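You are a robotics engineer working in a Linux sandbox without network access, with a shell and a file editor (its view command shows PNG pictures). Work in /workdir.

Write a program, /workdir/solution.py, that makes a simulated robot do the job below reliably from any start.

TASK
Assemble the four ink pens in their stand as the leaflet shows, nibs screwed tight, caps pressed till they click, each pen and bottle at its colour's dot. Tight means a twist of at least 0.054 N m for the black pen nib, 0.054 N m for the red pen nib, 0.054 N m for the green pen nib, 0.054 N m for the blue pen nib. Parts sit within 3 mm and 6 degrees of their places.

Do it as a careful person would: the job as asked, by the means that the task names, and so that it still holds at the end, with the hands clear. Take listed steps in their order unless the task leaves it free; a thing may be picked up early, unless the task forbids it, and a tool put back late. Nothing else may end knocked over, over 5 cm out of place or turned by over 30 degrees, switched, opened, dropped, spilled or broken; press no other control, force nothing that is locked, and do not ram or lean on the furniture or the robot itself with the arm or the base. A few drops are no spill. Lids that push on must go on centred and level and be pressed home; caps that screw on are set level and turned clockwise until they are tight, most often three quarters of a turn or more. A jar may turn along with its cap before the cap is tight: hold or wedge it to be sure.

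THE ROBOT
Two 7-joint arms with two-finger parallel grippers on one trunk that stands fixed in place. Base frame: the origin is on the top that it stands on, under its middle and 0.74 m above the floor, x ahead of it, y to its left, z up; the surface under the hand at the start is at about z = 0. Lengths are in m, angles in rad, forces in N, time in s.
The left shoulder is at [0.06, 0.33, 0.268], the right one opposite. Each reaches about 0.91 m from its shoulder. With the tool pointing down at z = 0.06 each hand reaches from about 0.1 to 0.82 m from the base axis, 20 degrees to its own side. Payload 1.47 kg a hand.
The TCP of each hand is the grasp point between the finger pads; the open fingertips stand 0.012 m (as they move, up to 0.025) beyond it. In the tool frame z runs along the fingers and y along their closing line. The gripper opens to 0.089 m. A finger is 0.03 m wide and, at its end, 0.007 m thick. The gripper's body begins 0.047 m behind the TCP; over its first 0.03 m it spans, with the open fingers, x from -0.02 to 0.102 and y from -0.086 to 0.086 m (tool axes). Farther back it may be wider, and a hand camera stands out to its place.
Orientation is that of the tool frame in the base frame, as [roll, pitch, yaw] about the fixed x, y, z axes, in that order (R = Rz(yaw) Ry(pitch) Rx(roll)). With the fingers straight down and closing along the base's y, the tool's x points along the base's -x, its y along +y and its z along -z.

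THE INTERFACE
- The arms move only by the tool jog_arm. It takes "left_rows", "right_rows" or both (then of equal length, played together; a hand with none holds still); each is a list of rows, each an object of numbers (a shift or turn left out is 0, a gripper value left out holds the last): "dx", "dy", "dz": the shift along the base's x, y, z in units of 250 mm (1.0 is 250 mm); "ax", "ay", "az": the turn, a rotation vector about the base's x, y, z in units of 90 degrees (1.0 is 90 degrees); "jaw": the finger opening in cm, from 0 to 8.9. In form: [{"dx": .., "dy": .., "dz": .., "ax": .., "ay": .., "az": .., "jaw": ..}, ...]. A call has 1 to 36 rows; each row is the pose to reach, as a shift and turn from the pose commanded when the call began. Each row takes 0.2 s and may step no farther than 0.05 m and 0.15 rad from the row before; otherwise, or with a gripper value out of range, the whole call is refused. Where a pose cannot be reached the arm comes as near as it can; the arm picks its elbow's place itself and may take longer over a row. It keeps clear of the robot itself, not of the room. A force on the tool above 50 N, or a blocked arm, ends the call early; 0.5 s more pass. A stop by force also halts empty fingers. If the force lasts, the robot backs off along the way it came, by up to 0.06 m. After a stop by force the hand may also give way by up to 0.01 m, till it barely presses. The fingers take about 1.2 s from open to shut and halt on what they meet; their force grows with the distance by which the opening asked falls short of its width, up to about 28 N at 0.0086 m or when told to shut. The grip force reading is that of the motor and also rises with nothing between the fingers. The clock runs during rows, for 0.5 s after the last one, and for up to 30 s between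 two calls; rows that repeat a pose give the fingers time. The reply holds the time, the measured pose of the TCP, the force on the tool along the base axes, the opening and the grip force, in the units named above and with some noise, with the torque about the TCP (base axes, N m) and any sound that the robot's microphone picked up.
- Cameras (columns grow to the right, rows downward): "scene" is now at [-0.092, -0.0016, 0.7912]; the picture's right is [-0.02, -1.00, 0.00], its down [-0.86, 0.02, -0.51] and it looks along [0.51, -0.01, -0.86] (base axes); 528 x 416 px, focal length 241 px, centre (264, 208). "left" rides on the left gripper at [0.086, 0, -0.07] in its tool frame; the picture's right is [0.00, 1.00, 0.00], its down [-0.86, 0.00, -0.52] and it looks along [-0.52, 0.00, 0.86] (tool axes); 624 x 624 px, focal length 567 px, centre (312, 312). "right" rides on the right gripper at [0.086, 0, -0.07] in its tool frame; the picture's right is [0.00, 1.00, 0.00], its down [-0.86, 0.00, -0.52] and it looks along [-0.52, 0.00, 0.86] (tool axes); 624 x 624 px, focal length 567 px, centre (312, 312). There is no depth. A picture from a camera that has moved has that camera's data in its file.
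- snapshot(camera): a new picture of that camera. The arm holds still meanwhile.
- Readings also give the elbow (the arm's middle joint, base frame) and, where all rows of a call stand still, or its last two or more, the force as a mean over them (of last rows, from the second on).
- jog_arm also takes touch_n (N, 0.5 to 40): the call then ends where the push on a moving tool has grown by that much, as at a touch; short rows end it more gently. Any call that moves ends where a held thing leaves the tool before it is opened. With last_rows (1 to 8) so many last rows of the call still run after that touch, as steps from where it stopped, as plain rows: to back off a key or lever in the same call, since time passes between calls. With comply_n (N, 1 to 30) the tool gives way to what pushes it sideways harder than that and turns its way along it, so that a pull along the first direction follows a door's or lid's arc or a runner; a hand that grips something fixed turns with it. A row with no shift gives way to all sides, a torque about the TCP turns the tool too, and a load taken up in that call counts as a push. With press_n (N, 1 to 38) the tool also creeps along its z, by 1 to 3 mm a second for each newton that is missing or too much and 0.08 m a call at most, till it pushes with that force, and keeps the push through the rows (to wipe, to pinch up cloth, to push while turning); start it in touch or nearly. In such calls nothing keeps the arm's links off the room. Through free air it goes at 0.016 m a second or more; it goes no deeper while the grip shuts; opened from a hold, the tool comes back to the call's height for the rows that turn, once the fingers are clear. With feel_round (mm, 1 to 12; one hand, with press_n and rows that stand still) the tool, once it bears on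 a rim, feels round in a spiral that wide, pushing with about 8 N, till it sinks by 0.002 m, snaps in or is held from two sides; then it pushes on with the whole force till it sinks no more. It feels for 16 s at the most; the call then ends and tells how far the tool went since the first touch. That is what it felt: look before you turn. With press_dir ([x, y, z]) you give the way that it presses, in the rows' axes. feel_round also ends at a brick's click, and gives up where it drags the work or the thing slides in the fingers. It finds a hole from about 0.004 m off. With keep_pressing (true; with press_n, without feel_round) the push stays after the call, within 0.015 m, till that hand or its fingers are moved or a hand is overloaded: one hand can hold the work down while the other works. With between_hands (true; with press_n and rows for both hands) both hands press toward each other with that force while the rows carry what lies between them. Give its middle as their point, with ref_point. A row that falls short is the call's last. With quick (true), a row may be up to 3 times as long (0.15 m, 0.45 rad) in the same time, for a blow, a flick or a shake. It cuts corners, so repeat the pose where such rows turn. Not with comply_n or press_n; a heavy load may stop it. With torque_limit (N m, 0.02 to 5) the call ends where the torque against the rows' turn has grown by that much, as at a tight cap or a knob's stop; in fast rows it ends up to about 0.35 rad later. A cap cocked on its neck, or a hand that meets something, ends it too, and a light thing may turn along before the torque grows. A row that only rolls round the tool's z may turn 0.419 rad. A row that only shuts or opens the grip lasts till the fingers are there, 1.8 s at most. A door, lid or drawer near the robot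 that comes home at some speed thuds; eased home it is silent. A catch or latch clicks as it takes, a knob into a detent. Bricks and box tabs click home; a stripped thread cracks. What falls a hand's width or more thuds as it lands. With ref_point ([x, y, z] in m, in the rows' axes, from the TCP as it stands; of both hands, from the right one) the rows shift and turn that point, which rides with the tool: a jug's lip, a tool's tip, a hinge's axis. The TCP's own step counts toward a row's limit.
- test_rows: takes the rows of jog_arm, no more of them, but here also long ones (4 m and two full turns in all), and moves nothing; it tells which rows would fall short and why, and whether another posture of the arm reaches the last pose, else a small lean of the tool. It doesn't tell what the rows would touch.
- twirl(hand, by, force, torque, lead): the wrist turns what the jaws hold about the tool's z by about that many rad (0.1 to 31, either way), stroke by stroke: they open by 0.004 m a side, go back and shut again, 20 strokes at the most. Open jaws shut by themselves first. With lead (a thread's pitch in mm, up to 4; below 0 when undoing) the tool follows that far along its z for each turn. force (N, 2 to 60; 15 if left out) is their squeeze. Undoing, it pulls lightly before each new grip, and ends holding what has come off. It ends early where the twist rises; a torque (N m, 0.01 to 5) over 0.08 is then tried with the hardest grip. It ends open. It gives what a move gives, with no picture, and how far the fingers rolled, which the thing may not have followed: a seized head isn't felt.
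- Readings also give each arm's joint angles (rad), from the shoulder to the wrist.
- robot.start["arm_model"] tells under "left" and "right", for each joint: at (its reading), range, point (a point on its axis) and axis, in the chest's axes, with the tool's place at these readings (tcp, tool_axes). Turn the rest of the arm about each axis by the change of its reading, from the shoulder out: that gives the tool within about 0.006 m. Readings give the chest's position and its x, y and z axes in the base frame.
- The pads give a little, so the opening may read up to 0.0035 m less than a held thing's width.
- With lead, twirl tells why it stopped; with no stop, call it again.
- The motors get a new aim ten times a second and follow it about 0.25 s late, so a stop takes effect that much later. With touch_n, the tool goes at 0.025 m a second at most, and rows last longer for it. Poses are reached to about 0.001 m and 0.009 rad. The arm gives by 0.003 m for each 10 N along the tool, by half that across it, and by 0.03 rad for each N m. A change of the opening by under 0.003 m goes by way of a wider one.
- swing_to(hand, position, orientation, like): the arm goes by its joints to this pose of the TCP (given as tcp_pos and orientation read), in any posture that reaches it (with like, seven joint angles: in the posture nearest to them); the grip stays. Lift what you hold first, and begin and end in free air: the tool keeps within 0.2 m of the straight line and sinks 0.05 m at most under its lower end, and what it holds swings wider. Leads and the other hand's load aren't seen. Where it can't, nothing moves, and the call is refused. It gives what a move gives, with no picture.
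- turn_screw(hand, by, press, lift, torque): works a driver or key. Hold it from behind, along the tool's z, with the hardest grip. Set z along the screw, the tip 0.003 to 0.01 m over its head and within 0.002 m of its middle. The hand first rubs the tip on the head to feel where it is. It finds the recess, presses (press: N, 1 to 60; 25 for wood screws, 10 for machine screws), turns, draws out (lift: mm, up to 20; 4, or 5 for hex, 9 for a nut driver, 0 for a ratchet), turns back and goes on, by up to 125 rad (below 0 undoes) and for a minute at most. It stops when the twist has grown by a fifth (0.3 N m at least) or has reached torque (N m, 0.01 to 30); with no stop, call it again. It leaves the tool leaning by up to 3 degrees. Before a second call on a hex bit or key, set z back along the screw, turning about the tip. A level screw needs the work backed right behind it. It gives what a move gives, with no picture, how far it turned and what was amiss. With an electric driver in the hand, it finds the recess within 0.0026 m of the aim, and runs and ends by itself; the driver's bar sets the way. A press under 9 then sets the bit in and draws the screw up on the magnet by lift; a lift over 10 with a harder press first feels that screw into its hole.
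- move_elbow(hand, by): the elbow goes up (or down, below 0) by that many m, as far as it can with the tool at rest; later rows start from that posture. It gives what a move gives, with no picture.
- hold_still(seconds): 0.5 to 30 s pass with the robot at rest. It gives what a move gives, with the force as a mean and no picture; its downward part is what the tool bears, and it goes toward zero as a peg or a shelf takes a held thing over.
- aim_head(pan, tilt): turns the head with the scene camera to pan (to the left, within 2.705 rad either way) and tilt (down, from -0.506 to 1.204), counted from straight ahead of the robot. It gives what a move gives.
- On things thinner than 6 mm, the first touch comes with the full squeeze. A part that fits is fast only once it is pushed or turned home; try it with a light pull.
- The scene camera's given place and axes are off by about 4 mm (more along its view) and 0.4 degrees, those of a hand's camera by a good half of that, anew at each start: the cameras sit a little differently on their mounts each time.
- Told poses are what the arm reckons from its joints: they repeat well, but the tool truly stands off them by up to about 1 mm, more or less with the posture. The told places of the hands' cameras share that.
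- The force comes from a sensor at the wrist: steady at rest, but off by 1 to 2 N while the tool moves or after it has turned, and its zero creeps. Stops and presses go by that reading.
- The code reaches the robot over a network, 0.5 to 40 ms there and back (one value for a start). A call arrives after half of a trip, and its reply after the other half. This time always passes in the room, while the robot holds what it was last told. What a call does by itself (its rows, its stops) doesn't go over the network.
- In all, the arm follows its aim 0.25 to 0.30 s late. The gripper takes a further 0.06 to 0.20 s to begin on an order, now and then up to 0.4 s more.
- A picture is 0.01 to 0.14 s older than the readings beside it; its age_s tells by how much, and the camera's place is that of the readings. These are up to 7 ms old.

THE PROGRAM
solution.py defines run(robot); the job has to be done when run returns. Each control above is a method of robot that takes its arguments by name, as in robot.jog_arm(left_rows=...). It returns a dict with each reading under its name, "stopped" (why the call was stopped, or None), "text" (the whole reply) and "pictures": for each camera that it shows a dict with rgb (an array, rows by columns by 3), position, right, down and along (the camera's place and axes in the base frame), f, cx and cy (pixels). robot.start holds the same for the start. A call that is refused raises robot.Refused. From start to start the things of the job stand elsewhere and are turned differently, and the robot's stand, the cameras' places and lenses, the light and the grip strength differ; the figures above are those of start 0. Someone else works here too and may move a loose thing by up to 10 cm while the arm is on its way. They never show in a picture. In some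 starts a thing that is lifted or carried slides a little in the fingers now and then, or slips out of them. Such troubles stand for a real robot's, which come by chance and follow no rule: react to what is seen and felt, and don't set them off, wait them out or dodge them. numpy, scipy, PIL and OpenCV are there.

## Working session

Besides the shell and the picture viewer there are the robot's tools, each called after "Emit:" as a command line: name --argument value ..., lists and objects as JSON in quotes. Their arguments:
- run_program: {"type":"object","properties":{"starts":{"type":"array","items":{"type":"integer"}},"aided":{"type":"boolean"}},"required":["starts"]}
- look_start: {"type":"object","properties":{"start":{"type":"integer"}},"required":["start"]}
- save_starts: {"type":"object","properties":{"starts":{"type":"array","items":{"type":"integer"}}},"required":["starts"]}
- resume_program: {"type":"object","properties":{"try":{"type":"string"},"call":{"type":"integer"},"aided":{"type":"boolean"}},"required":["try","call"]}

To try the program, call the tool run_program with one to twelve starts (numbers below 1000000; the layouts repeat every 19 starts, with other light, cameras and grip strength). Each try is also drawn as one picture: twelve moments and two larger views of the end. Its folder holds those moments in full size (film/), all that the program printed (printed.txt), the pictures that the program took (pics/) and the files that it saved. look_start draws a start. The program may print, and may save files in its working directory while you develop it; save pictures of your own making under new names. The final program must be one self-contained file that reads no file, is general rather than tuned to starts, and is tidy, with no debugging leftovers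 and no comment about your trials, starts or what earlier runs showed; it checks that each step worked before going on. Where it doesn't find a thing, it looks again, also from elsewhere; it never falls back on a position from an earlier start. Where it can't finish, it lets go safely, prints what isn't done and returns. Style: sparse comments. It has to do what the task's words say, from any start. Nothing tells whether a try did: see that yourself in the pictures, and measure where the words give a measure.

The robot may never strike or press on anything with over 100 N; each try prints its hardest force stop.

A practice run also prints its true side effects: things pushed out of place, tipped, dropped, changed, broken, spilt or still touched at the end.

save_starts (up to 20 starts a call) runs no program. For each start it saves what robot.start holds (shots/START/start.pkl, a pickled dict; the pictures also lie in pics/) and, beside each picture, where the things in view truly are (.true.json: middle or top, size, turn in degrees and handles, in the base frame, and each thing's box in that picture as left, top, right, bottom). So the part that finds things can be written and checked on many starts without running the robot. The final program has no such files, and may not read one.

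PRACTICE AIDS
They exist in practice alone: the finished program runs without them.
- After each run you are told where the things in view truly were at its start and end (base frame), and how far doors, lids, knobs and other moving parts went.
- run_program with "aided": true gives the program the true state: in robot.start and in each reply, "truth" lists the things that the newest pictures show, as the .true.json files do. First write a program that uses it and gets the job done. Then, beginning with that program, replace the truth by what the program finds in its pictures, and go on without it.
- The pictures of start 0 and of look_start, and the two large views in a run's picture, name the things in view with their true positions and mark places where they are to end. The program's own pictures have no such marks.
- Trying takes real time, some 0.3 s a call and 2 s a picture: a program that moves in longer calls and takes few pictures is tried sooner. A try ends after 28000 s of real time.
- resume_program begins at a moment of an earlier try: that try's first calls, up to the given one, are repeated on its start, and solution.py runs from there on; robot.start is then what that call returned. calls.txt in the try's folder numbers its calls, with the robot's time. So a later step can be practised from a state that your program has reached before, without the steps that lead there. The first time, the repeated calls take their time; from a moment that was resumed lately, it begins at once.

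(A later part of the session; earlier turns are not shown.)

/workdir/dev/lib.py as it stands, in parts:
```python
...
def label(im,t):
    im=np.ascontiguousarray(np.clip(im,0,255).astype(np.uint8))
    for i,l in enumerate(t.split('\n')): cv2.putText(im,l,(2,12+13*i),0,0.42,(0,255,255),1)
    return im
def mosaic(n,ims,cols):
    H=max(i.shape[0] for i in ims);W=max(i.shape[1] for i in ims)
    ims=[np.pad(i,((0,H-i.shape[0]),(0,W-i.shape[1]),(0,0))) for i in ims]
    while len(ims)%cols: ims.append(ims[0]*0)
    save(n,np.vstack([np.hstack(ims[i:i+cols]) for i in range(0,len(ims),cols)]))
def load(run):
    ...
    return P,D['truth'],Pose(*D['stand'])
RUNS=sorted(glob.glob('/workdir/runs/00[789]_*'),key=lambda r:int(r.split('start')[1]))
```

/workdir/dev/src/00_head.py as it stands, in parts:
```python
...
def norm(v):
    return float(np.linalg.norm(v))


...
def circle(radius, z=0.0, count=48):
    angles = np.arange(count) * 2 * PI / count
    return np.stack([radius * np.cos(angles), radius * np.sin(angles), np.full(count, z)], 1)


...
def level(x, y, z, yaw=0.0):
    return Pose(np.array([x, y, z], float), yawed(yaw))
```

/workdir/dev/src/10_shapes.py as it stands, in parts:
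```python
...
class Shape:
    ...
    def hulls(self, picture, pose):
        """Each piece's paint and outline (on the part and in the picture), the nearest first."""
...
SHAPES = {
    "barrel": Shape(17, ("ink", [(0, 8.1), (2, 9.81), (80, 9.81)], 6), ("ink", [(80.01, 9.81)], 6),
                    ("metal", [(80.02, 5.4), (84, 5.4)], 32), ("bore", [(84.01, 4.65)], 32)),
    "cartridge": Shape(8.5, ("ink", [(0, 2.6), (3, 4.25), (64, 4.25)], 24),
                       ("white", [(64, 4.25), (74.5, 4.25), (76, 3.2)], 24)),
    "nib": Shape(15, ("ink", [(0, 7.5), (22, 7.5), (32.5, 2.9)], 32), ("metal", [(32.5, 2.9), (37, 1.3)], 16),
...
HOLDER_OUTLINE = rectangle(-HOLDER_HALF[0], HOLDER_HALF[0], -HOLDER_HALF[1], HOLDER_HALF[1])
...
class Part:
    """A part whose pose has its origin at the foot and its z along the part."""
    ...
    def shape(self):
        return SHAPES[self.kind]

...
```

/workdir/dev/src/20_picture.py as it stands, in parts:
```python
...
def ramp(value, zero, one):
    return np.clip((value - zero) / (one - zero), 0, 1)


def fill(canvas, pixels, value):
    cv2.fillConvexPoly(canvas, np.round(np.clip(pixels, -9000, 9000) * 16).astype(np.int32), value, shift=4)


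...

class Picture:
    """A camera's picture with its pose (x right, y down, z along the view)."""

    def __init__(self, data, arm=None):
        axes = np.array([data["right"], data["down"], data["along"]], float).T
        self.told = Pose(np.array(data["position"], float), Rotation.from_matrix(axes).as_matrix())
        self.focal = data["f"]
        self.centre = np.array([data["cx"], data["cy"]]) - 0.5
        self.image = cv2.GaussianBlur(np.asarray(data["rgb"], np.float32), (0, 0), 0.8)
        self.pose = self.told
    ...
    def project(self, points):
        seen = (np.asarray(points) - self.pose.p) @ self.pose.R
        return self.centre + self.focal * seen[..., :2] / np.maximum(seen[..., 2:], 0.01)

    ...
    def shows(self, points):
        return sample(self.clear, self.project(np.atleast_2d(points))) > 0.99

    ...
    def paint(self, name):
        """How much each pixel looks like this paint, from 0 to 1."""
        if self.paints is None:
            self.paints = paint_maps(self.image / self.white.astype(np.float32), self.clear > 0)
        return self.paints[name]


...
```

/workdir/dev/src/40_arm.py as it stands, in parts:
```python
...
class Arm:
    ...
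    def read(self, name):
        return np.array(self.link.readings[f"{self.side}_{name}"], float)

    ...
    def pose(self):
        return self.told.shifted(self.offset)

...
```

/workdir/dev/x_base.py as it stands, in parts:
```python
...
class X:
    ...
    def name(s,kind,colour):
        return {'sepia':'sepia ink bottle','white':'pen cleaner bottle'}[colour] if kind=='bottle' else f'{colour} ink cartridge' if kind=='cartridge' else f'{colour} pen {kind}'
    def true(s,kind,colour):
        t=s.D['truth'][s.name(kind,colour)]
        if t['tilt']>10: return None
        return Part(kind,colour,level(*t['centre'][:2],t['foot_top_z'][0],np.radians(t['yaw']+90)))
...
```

```bash
cd /workdir; cut -c1-420 runs/010_start0/log.txt | grep -v '^left\|^chest\|^head'
```

```text
nib black fit [ 0.61 -1.19  0.08] 0.79
 shut t 195.5 tip [ 200.1 -319.5   24.3] F [-0.1 -0.8 -0.2] T [ 0.13 -0.02  0.  ] open 0.0154 27.7  []
 up t 196.9 tip [ 199.9 -319.2   64.1] F [-0.3 -0.7 -0.2] T [ 0.09 -0.03  0.  ] open 0.0154 28.4  []
 in hand [ 0.   -0.14 36.76] [ 0.24  0.15 36.75] [ 0.2   0.29 -0.01  1.85] 0.8
 down t 204.7 tip [  0.   78.  101.8] F [-0.2  0.1  0.7] T [-0.02 -0.04  0.  ] open 0.0154 28.0 stopped in row 11 (right hand): the force on the tool changed by as mu []
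  foot [306.62  96.7   89.58]
   truth nib black [-0.46 79.29] -33.0 0 [0.089, 0.131] {}
   truth cartridge black [-0.46 79.29] 140.0 0 [0.028, 0.104] {}
 press t 205.9 tip [  0.2  78.4 101.8] F [-0.4 -0.6  4.4] T [-0.11 -0.01  0.01] open 0.0154 27.7  []
  foot [306.8   97.12  89.58]
 twirl t 245.1 tip [  0.4  77.8 100.5] F [-0.1  0.2  0.2] T [-0.02 -0.01  0.01] open 0.023 0.0  ['fingers rolled: 10.001', 'strokes: 5']
t: 245.1
right_tcp_pos: [0.3062, 0.0982, 0.1246]
right_orientation: [-3.14, -0.01, 1.004]
right_ft_force: [-0.1, 0.2, 0.2]
right_mean force: [-0.16, 0.17, 0.16]
right_ft_torque: [-0.02, -0.01, 0.01]
right_opening: 0.023
right_finger_force: 0.0
right_joint angles: [2.972, -0.775, -1.731, 2.047, -0.874, 1.121, 0.646]
right_elbow: [0.277, -0.3151, 0.4719]
fingers rolled: 10.001
strokes: 5 [ 2.97 -0.78 -1.73  2.05 -0.87  1.12  0.65]
   truth nib black [-0.46 79.29] 117.0 0 [0.088, 0.13] {}
   truth barrel black [-0.46 79.29] -152.0 0 [0.006, 0.09] {}
 twirl t 290.8 tip [-0.1 77.7 98.9] F [-0.5 -0.1  0.1] T [ 0.   -0.07  0.  ] open 0.024 0.1 the twist at the wrist rose to the torque asked for ['fingers rolled: 8.919', 'strokes: 6', 'stopped: the twist at the wrist rose to the torque asked for']
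 [ 2.96 -0.87 -1.68  2.04 -0.96  1.19  0.35]
   truth nib black [-0.46 79.29] -34.0 0 [0.086, 0.128] {}
   truth barrel black [-0.46 79.29] -151.0 0 [0.006, 0.09] {}
 twirl t 303.0 tip [-0.4 77.8 98.7] F [-0.3 -0.2  0.4] T [ 0.04 -0.04  0.  ] open 0.023 0.1 the twist at the wrist rose to the torque asked for ['fingers rolled: 0.035', 'strokes: 2', 'stopped: the twist at the wrist rose to the torque asked for']
 [ 2.96 -0.84 -1.7   2.05 -0.93  1.16  0.5 ]
   truth nib black [-0.46 79.29] -36.0 0 [0.086, 0.128] {}
   truth barrel black [-0.46 79.29] -153.0 0 [0.006, 0.09] {}
 open t 304.3 tip [-0.4 77.8 98.9] F [-0.3 -0.1  0.6] T [ 0.03 -0.03  0.01] open 0.0272 0.0  []
 away t 305.4 tip [ -0.5  77.5 138.9] F [-0.5 -0.5  0.2] T [ 0.08 -0.06  0.  ] open 0.0272 0.1  []
   truth nib black [-0.46 79.29] -36.0 0 [0.086, 0.128] {}
nib blue fit [ 0.71 -1.51  0.08] 0.71
 shut t 311.3 tip [ -95.  -244.2   12.2] F [-0.6  0.2  0.2] T [-0.03 -0.08  0.  ] open 0.0154 27.6  []
 up t 312.7 tip [ -94.8 -243.9   52.1] F [-0.7  0.   0.1] T [ 0.  -0.1  0. ] open 0.0154 28.0  []
 in hand [-0.27 -0.02 36.66] [-0.03 -0.2  36.55] [ 0.17 -0.18 -0.1   3.12] 0.7
 down t 319.3 tip [  0.3 -76.9 101.4] F [ 0.2 -0.1  0.7] T [ 0.02  0.   -0.01] open 0.0154 28.0 stopped in row 12 (right hand): the force on the tool changed by as mu []
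  foot [306.23 -58.41  89.28]
   truth nib blue [ -0.14 -75.71] 157.0 0 [0.089, 0.131] {}
   truth cartridge blue [ -0.14 -76.71] -176.0 0 [0.028, 0.104] {}
 press t 320.5 tip [  0.7 -76.6 101.3] F [-0.4 -0.1  4.6] T [-0.01  0.02 -0.01] open 0.0154 28.4  []
  foot [306.56 -58.17  89.18]
 twirl t 359.5 tip [  0.2 -77.8 100.8] F [0.1 0.1 0.1] T [-0.02  0.03 -0.01] open 0.023 0.1  ['fingers rolled: 10.001', 'strokes: 5']
t: 359.5
right_tcp_pos: [0.3057, -0.0572, 0.1249]
right_orientation: [3.141, -0.003, 0.99]
right_ft_force: [0.1, 0.1, 0.1]
right_mean force: [0.14, 0.03, 0.0]
right_ft_torque: [-0.02, 0.03, -0.01]
right_opening: 0.023
right_finger_force: 0.1
right_joint angles: [1.215, -0.199, -0.379, 2.564, -0.105, 0.763, -0.072]
right_elbow: [0.0751, -0.3461, 0.5648]
fingers rolled: 10.001
strokes: 5 [ 1.22 -0.2  -0.38  2.56 -0.1   0.76 -0.07]
   truth nib blue [ -0.14 -76.71] -50.0 0 [0.088, 0.13] {}
   truth barrel blue [ -0.14 -76.71] -153.0 0 [0.006, 0.09] {}
 twirl t 405.0 tip [ -0.2 -78.6  99.7] F [0.  0.1 0.3] T [-0.01  0.   -0.01] open 0.023 0.2 the twist at the wrist rose to the torque asked for ['fingers rolled: 9.215', 'strokes: 6', 'stopped: the twist at the wrist rose to the torque asked for']
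 [ 0.78 -0.18  0.06  2.56  0.02  0.76 -0.27]
   truth nib blue [ -0.14 -76.71] 153.0 0 [0.086, 0.128] {}
   truth barrel blue [ -0.14 -76.71] -154.0 0 [0.006, 0.09] {}
 twirl t 417.1 tip [  0.1 -78.5  99.5] F [0.  0.3 0. ] T [-0.03  0.01  0.  ] open 0.024 0.0 the twist at the wrist rose to the torque asked for ['fingers rolled: 0.14', 'strokes: 2', 'stopped: the twist at the wrist rose to the torque asked for']
 [ 0.75 -0.18  0.09  2.57  0.03  0.76 -0.06]
   truth nib blue [ -0.14 -76.71] 154.0 0 [0.086, 0.128] {}
   truth barrel blue [ -0.14 -76.71] -153.0 0 [0.006, 0.09] {}
 open t 418.4 tip [  0.1 -78.5  99.6] F [-0.1  0.2  0. ] T [-0.02 -0.01 -0.01] open 0.0272 0.1  []
 away t 419.6 tip [ -0.1 -78.5 139.8] F [ 0.   0.4 -0.1] T [-0.06  0.    0.  ] open 0.0272 0.1  []
   truth nib blue [ -0.14 -76.71] 154.0 0 [0.086, 0.128] {}
cap blue fit [ 0.49 -0.64 -0.  ] 0.95
 shut t 428.5 tip [ 156.7 -377.3   19.7] F [-0.1  0.3 -0.1] T [-0.05 -0.02  0.02] open 0.0192 28.0  []
 up t 431.3 tip [ 157.5 -377.3  159.8] F [0.2 0.1 0. ] T [-0.02  0.03  0.01] open 0.0192 27.8  []
 in hand [-0.16  0.25 44.24] [ 0.56 -0.03 44.63] [ 0.8  -0.28  0.38 -2.89] 0.8
 down t 439.7 tip [  0.9 -77.5 107.2] F [-0.1 -0.2  1. ] T [-0.01  0.01  0.  ] open 0.0192 27.8 stopped in row 17 (right hand): the force on the tool changed by as mu []
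  foot [306.98 -58.88  87.5 ]
   truth cap blue [  0.86 -75.71] 7.0 0 [0.087, 0.136] {}
 press 5 t 441.1 tip [  0.7 -77.1 106.9] F [-0.3 -0.6  4.3] T [-0.03  0.04  0.01] open 0.0192 28.1  []
  foot [306.83 -58.49  87.2 ]
   truth cap blue [  0.86 -75.71] 7.0 0 [0.087, 0.135] {}
 press 10 t 442.5 tip [  1.2 -77.3 105.7] F [-1.6 -1.9 10.4] T [-0.11  0.19  0.02] open 0.0192 27.8  ['heard: snap']
  foot [307.28 -58.68  86.  ]
   truth cap blue [  0.86 -75.71] 7.0 0 [0.086, 0.134] {}
 press 15 t 443.9 tip [  1.6 -76.  105.5] F [-3.  -2.1 14.5] T [-0.16  0.22  0.03] open 0.0192 27.5  []
  foot [307.69 -57.38  85.8 ]
   truth cap blue [  0.86 -74.71] 8.0 1 [0.086, 0.134] {}
 press 20 t 445.3 tip [  1.4 -75.4 105.2] F [-3.4 -1.9 19.2] T [-0.16  0.29  0.02] open 0.0192 28.0  []
  foot [307.53 -56.74  85.5 ]
   truth cap blue [  1.86 -73.71] 8.0 1 [0.086, 0.134] {}
 press 25 t 446.7 tip [  1.8 -74.4 100.5] F [-3.4 -1.  20.4] T [-0.1   0.34 -0.02] open 0.0192 28.0  []
  foot [307.93 -55.75  80.8 ]
   truth cap blue [  1.86 -73.71] 13.0 2 [0.086, 0.134] {}
 press 30 t 448.1 tip [  1.8 -73.9  93.2] F [-4.7 -0.4 20.5] T [-0.07  0.33 -0.04] open 0.0192 28.0  []
  foot [307.94 -55.25  73.5 ]
   truth cap blue [  1.86 -73.71] 14.0 2 [0.085, 0.134] {}
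 open t 450.2 tip [  1.1 -74.2  94.1] F [ 0.2  0.1 -0.1] T [-0.01  0.05  0.  ] open 0.0314 0.2  []
 away t 451.5 tip [ -0.1 -78.3 143.1] F [ 0.1  0.  -0.2] T [-0.01  0.02  0.  ] open 0.0314 0.0  []
   truth cap blue [ -0.14 -76.71] 14.0 0 [0.086, 0.134] {}
cap green fit [ 0.08 -1.25 -0.07] 0.91
 shut t 460.3 tip [  38.8 -417.3   19.9] F [ 0.3 -0.2  0. ] T [0.02 0.04 0.02] open 0.0195 27.7  []
 up t 463.1 tip [  39.1 -417.8  160.2] F [0.5 0.2 0. ] T [-0.04  0.08  0.02] open 0.0195 27.6  []
 in hand [-0.08 -0.64 44.51] [-0.22 -0.27 44.72] [-0.01  0.37  0.22 -4.39] 0.84
 down t 473.1 tip [  0.2  78.1 105.7] F [0.  0.4 0.6] T [-0.09  0.02 -0.01] open 0.0195 27.6 stopped in row 18 (right hand): the force on the tool changed by as mu []
  foot [306.45  96.8   85.73]
   truth cap green [ 0.54 79.29] 124.0 0 [0.086, 0.134] {}
 press 5 t 474.5 tip [  0.6  78.8 105.7] F [-0.6 -0.6  5.5] T [-0.14  0.06  0.01] open 0.0195 27.6  []
  foot [306.85  97.5   85.73]
   truth cap green [ 0.54 80.29] 124.0 0 [0.086, 0.134] {}
 press 10 t 475.9 tip [  0.7  79.8 105.5] F [-1.3 -1.3 10. ] T [-0.19  0.08  0.01] open 0.0195 27.9  []
  foot [306.95  98.45  85.53]
   truth cap green [ 0.54 81.29] 124.0 1 [0.086, 0.134] {}
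 press 15 t 477.3 tip [  0.9  81.  105.2] F [-2.4 -1.6 14.9] T [-0.15  0.22  0.01] open 0.0195 27.8  []
  foot [307.1   99.74  85.23]
   truth cap green [ 0.53 82.29] 124.0 2 [0.085, 0.134] {}
 press 20 t 478.7 tip [  1.1  82.4 103.4] F [-2.5 -1.5 18.4] T [-0.05  0.23 -0.01] open 0.0195 27.4  []
  foot [307.3  101.26  83.43]
   truth cap green [ 0.53 84.29] 125.0 3 [0.085, 0.134] {}
 press 25 t 480.1 tip [ 1.  82.7 96.7] F [-2.8 -0.8 18.4] T [-0.12  0.19 -0.05] open 0.0195 27.6  []
  foot [307.2  101.56  76.73]
   truth cap green [ 0.53 83.29] 126.0 3 [0.085, 0.134] {}
 press 30 t 481.5 tip [ 0.8 82.8 86.1] F [-4.1 -2.6 22.4] T [-0.14  0.22 -0.09] open 0.0192 28.2  []
  foot [307.   101.62  66.13]
   truth cap green [ 0.53 83.29] 128.0 2 [0.085, 0.134] {}
 open t 483.2 tip [ 0.7 82.7 86.8] F [-0.3  0.5 -0.1] T [-0.07 -0.04  0.  ] open 0.0314 0.1  []
 away t 484.5 tip [ -0.   77.9 132.8] F [-0.3  0.3 -0.3] T [-0.04 -0.04  0.01] open 0.0314 0.0  []
   truth cap green [-0.46 79.29] 128.0 0 [0.086, 0.134] {}
```

```bash
cd /workdir
cd dev; cat > v1.py <<'E'
from lib import *
ims=[]
for r in RUNS[1:]:
    P,T,st=load(r)
    p=[p for p in P if p.tag=='loose'][3]
    ims.append(label(cv2.resize(p.image[::-1,::-1],(440,440),interpolation=cv2.INTER_AREA),r[-7:]))
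mosaic('v1',ims,4)
E
python3 v1.py
```

```text
(no output)
```

View /workdir/pics/v1.png

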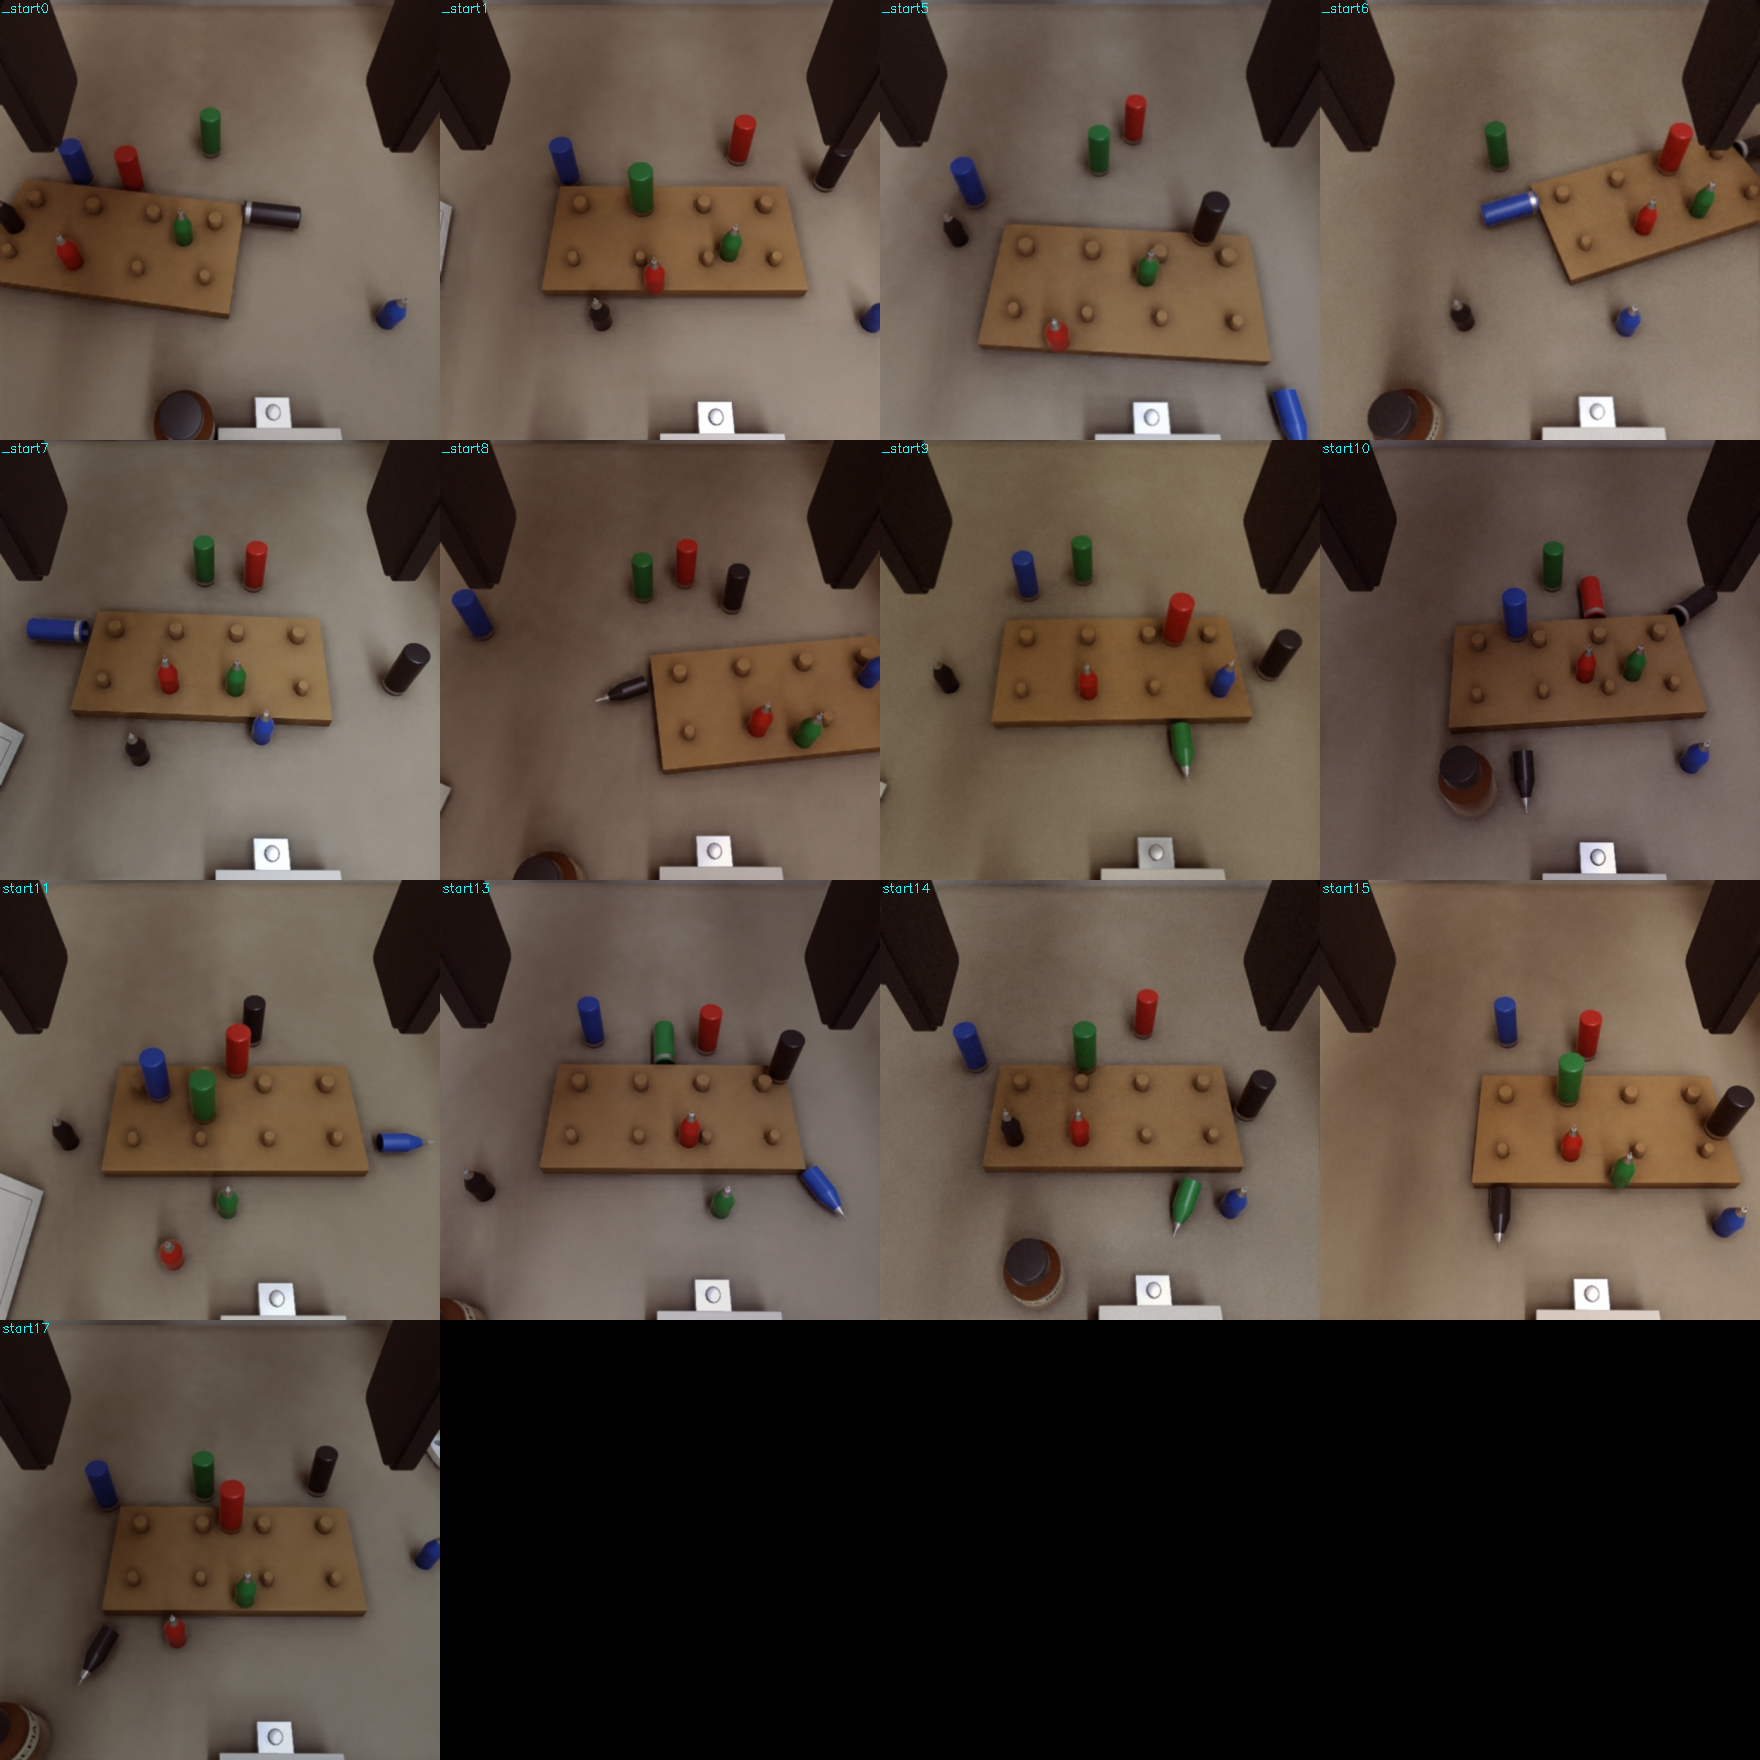

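```bash
cd /workdir/dev; sed -i "s#runs/00\[789\]_\*#runs/00[78]_*#" lib.py; cat >> lib.py <<'E'
def keyof(name):
    w=name.split()
    if w[-1]=='bottle': return ('bottle','sepia' if w[0]=='sepia' else 'white')
    return (w[-1],w[0]) if w[-1] in SHAPES else None
def true_parts(T):
    out={}
    for n,t in (T.items() if isinstance(T,dict) else [(t['name'],t) for t in T]):
        k=keyof(n)
        if k and t['tilt']<5: out[k]=Part(*k,level(*t['centre'][:2],t['foot_top_z'][0],np.radians(t['yaw']+90)))
    return out
E
cat > c1.py <<'E'
from lib import *
import matplotlib
E
python3 c1.py 2>&1 | tail -1; cat > c1.py <<'E'
from lib import *
rng=np.random.default_rng(0)
S={}
for r in RUNS:
    P,T,st=load(r);parts=true_parts(T);o=[]
    for p in P:
        if p.tag not in('bottles','rack','loose'): continue
        im=p.image/p.white; med=np.median(im[p.clear>0],0); o.append(med.round())
        def add(k,m,n=25):
            m=cv2.erode(m,np.ones((3,3),np.uint8))&(p.clear>0); v=im[m>0]
            if len(v): S.setdefault(k,[]).append(v[rng.integers(len(v),size=n)]/med)
        al=np.zeros(im.shape[:2],np.uint8)
        for k,q in sorted(parts.items(),key=lambda kq:norm(kq[1].middle-p.pose.p)):
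            if not p.shows(q.middle)[0]: continue
            for paint,_,px in q.shape.hulls(p,q.pose):
                m=np.zeros_like(al);fill(m,px,1)
                if paint=='ink' and np.ptp(px,axis=0).min()>4: add(q.colour+('C' if q.kind=='cartridge' else ''),m&~al)
                al|=m
        al=cv2.dilate(al,np.ones((7,7),np.uint8))
        for n,z in(('barrel holder',.026),('nib holder',.012)):
            if n in T:
                h=level(*T[n]['centre'][:2],z,np.radians(T[n]['yaw']))
                if p.shows(h.p)[0]:
                    m=np.zeros_like(al);fill(m,p.project(h(HOLDER_OUTLINE)),1);add('wood',m&~al,60);al|=m
        if p.tag=='loose':
            m=np.zeros_like(al);m[120:500,150:470]=1;add('table',m&~cv2.dilate(al,np.ones((25,25),np.uint8)),60)
    print(r[-7:],P[1].white,P[-1].white,*o)
col={'red':(255,0,0),'green':(0,200,0),'blue':(0,0,255),'black':(0,0,0),'wood':(230,160,0),'table':(150,150,150),'sepia':(120,50,0),'white':(0,220,220),'redC':(255,120,160),'greenC':(130,220,130),'blueC':(130,130,255),'blackC':(150,0,150)}
A=np.full((700,700,3),255,np.uint8);B=A.copy()
for im in(A,B):
    for g in range(0,700,70): cv2.line(im,(g,0),(g,700),(220,220,220) if g!=350 else(100,100,100));cv2.line(im,(0,g),(700,g),(220,220,220) if g!=350 else(100,100,100))
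for k,v in S.items():
    v=np.log(np.vstack(v)+0.05);a=v[:,0]-v[:,1];b=v[:,2]-v[:,1];l=v.max(1)
    for x,y,z in zip(a,b,l):
        cv2.circle(A,(int(350+x*175),int(350-y*175)),1,col[k],-1);cv2.circle(B,(int(350+x*175),int(350-z*175)),1,col[k],-1)
mosaic('c1',[A,B],2)
E
python3 c1.py
```

```text
ModuleNotFoundError: No module named 'matplotlib'
_start0 [0.99 1.   1.01] [1.02 1.   0.98] [143. 131. 119.] [158. 148. 135.] [149. 136. 122.] [129. 118. 106.] [114.  99.  85.] [123. 112.  99.] [111.  96.  83.]
_start1 [1.   1.02 0.99] [1.02 0.99 0.99] [119. 110.  99.] [135. 125. 113.] [125. 116. 106.] [117. 105.  92.] [102.  87.  69.] [108.  92.  74.] [115. 100.  84.]
_start5 [1.03 0.99 0.98] [0.99 0.99 1.02] [120. 109.  98.] [143. 134. 122.] [118. 109. 100.] [131. 118. 105.] [121. 103.  84.] [121.  99.  79.] [116. 100.  84.]
_start6 [1.05 1.   0.96] [1.03 1.   0.98] [132. 124. 114.] [130. 120. 109.] [121. 110.  98.] [122. 111.  97.] [111.  97.  84.] [114.  98.  86.] [123. 107.  93.]
_start7 [1.03 1.   0.97] [0.98 1.   1.02] [134. 126. 114.] [149. 140. 129.] [143. 134. 125.] [121. 109.  97.] [123. 107.  85.] [129. 115.  98.] [114.  99.  82.]
_start8 [1.   1.   1.01] [1.05 0.99 0.96] [108.  99.  89.] [134. 124. 113.] [128. 118. 107.] [115.  99.  87.] [104.  88.  70.] [109.  90.  72.] [96. 80. 63.]
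_start9 [1.06 1.   0.93] [1.05 1.01 0.93] [121. 111.  97.] [132. 123. 109.] [129. 116. 101.] [115. 101.  86.] [101.  85.  71.] [101.  89.  74.] [107.  93.  79.]
start10 [1.02 0.98 1.01] [1.02 0.98 1.  ] [98. 88. 81.] [114. 103.  94.] [107.  95.  88.] [111.  95.  86.] [107.  89.  73.] [94. 76. 63.] [90. 75. 65.]
start11 [1.03 1.   0.98] [1.01 1.01 0.99] [115. 108.  99.] [137. 126. 115.] [127. 113. 100.] [124. 112.  98.] [121. 102.  86.] [117. 103.  89.] [114.  99.  86.]
start13 [0.99 0.98 1.03] [1.   0.98 1.01] [143. 132. 123.] [159. 149. 138.] [146. 137. 129.] [137. 124. 112.] [128. 109.  89.] [126. 107.  89.] [108.  93.  82.]
start14 [0.98 1.   1.02] [1.02 1.   0.98] [124. 114. 104.] [141. 132. 120.] [116. 104.  94.] [125. 114. 101.] [118. 100.  84.] [109.  94.  79.] [113. 100.  87.]
start15 [1.09 0.99 0.91] [1.07 0.99 0.94] [120. 110.  97.] [145. 135. 121.] [137. 125. 109.] [134. 122. 106.] [122. 106.  85.] [120. 103.  83.] [120. 103.  84.]
start17 [1.03 1.   0.97] [0.98 1.   1.02] [126. 118. 106.] [136. 128. 117.] [130. 121. 112.] [122. 110.  96.] [102.  85.  69.] [107.  92.  80.] [96. 81. 68.]
```

View /workdir/pics/c1.png

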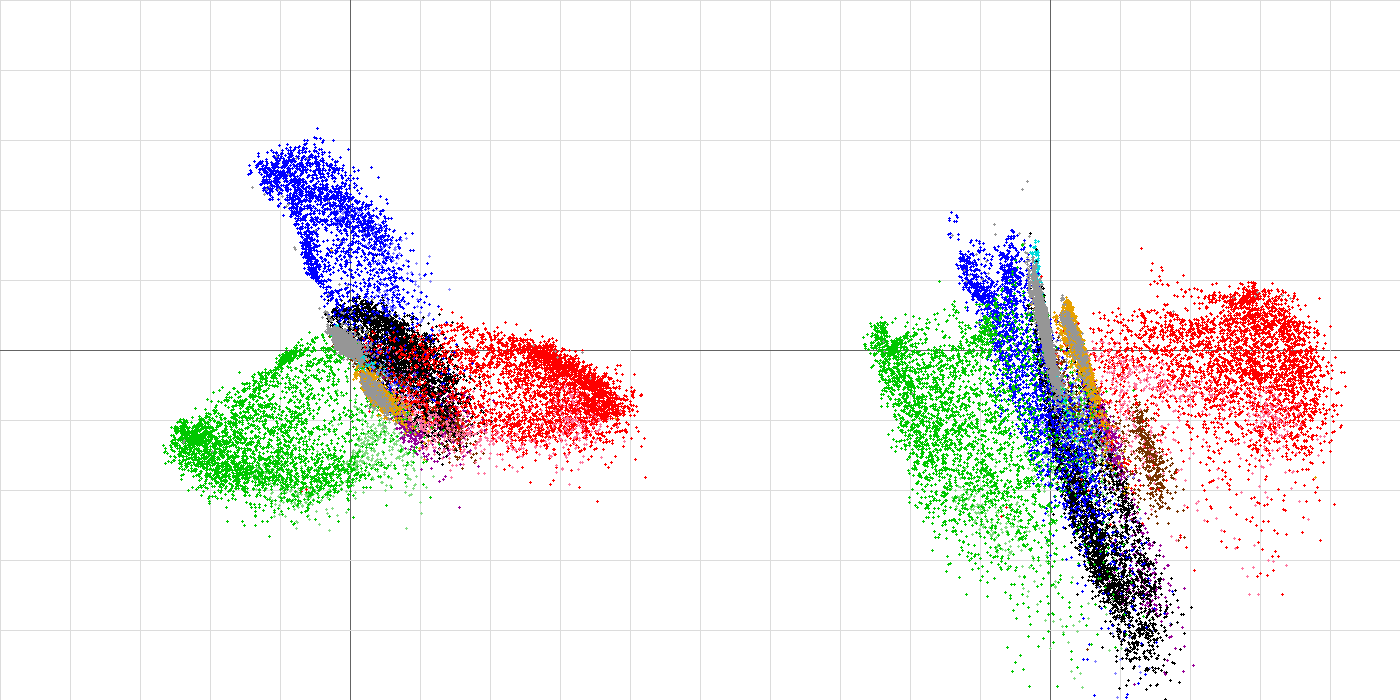

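```bash
cd /workdir/dev; python3 - <<'E'
s=open('c1.py').read()
s=s.replace("med=np.median(im[p.clear>0],0); o.append(med.round())","med=np.median(im[p.clear>0][:,0])")
s=s.replace("    print(r[-7:],P[1].white,P[-1].white,*o)\n","")
s=s.replace("a=v[:,0]-v[:,1];b=v[:,2]-v[:,1];l=v.max(1)","l=v[:,0];a=v[:,0]+v[:,2]-2*v[:,1];b=v[:,0]-v[:,2]+0.5*v.max(1)")
s=s.replace("cv2.circle(B,(int(350+x*175),int(350-z*175)),1,col[k],-1)","k.rstrip('C') in('red','green','blue') or cv2.circle(B,(int(350+y*350),int(350-z*175)),1,col[k],-1)")
s=s.replace("if p.tag=='loose':","if p.tag=='loose' and 'nib holder' in T:")
s=s.replace("for n,z in(('barrel holder',.026),('nib holder',.012)):","T.update({t['name']:t for f in glob.glob('/workdir/shots/%s/pics/*.true.json'%r.split('start')[1]) for t in (lambda j:j if isinstance(j,list) else j['things'])(json.load(open(f))) if 'holder' in t['name']})\n        for n,z in(('barrel holder',.026),('nib holder',.012)):")
s=s.replace("m&~al)\n","m&~al,80 if q.kind=='bottle' else 20)\n")
open('c1.py','w').write(s)
E
python3 c1.py
```

```text
(no output)
```

View /workdir/pics/c1.png

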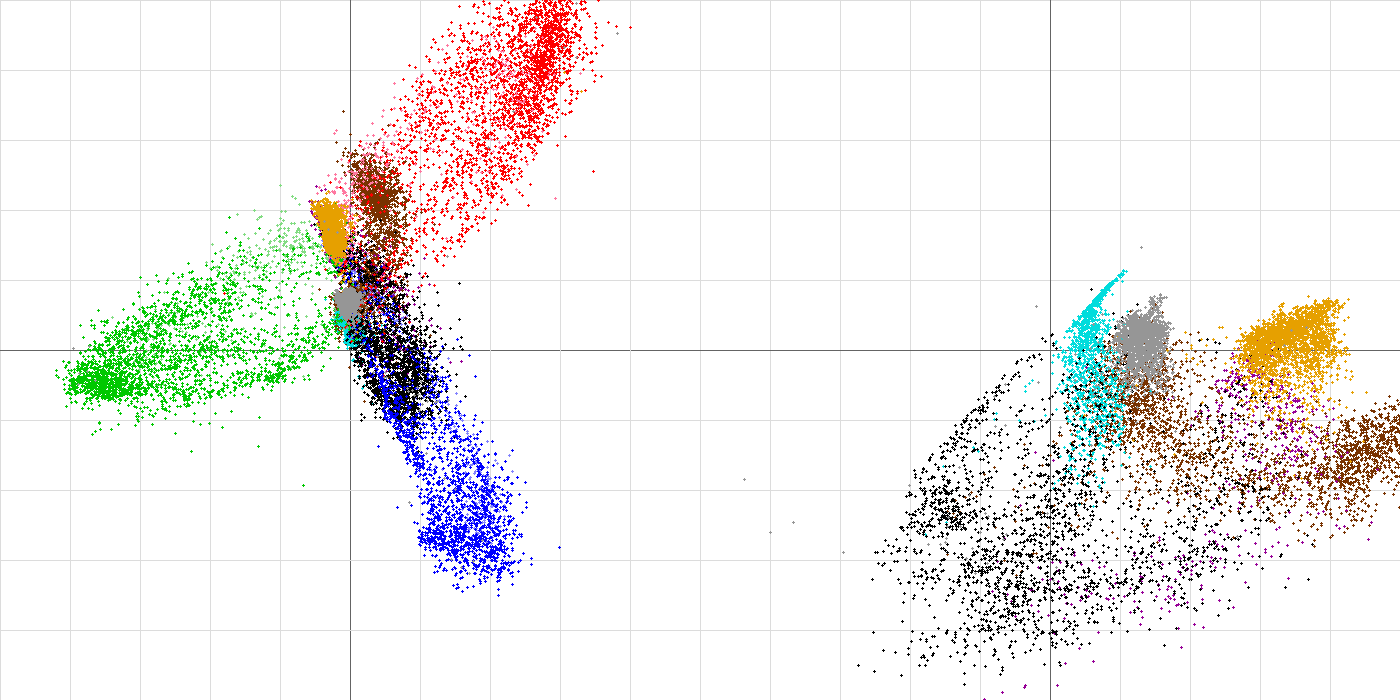

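```bash
cd /workdir/dev; python3 - <<'E'
s=open('src/20_picture.py').read()
s=s.replace('''class Picture:
''','''def paint_maps(image, clear):
    """How much each pixel of a white-balanced image looks like each paint, from 0 to 1."""
    warm = clear & (image[..., 0] > 1.1 * image[..., 2])
    r, g, b = np.moveaxis(np.log(image / np.median(np.append(image[warm, 0], 120)) + 0.05), -1, 0)
    light = np.maximum(np.maximum(r, g), b)
    # Shade is reddish here, so warmth is taken net of brightness.
    magenta, warmth = r + b - 2 * g, r - b + 0.5 * light
    maps = {"red": ramp(magenta, 0.25, 0.45) * ramp(warmth, 0.55, 0.85),
            "green": ramp(magenta + 0.12 * warmth, -0.12, -0.3),
            "blue": ramp(b - r + 0.4 * magenta, 0.15, 0.35) * ramp(b - g, 0.12, 0.25)}
    plain = 1 - np.maximum.reduce(list(maps.values()))
    maps["black"] = plain * ramp(light + 0.7 * warmth, -0.25, -0.55)
    maps["sepia"] = plain * ramp(warmth, 0.4, 0.6) * ramp(magenta, 0.0, 0.08) * ramp(light, -0.15, -0.35)
    maps["wood"] = plain * ramp(warmth, 0.38, 0.5) * ramp(magenta, 0.08, 0.0) * ramp(r - b, 0.35, 0.5)
    maps["white"] = plain * ramp(r - b + 0.3 * np.minimum(light, 0), 0.2, 0.1) * ramp(light, -0.45, -0.2)
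    return {name: value.astype(np.float32) for name, value in maps.items()}


class Picture:
''')
s=s.replace('''        """How much each pixel looks like this paint, from 0 to 1."""
''','')
open('src/20_picture.py','w').write(s)
E
cat >> lib.py <<'E'
PAL={'red':(255,0,0),'green':(0,220,0),'blue':(0,0,255),'black':(0,0,0),'wood':(230,190,60),'sepia':(200,0,200),'white':(255,255,255)}
def paints(p):
    o=np.full(p.image.shape,128.,np.float32)
    for k,c in PAL.items(): m=p.paint(k)[...,None]; o=o*(1-m)+m*np.array(c,np.float32)
    return o*p.clear[...,None]+(1-p.clear[...,None])*np.array([60,90,90],np.float32)
def small(im,n=330): return cv2.resize(np.ascontiguousarray(im[::-1,::-1]),(n,n),interpolation=cv2.INTER_AREA)
E
cat > v2.py <<'E'
from lib import *
ims=[]
for r,idx in((RUNS[7],(7,8,9)),(RUNS[7],(15,16,17)),(RUNS[11],(7,9,15)),(RUNS[3],(2,15,17))):
    P,T,st=load(r)
    for i in idx: ims+=[small(P[i].image,320),small(paints(P[i]),320)]
mosaic('v2',ims,6)
E
python3 v2.py
```

```text
(no output)
```

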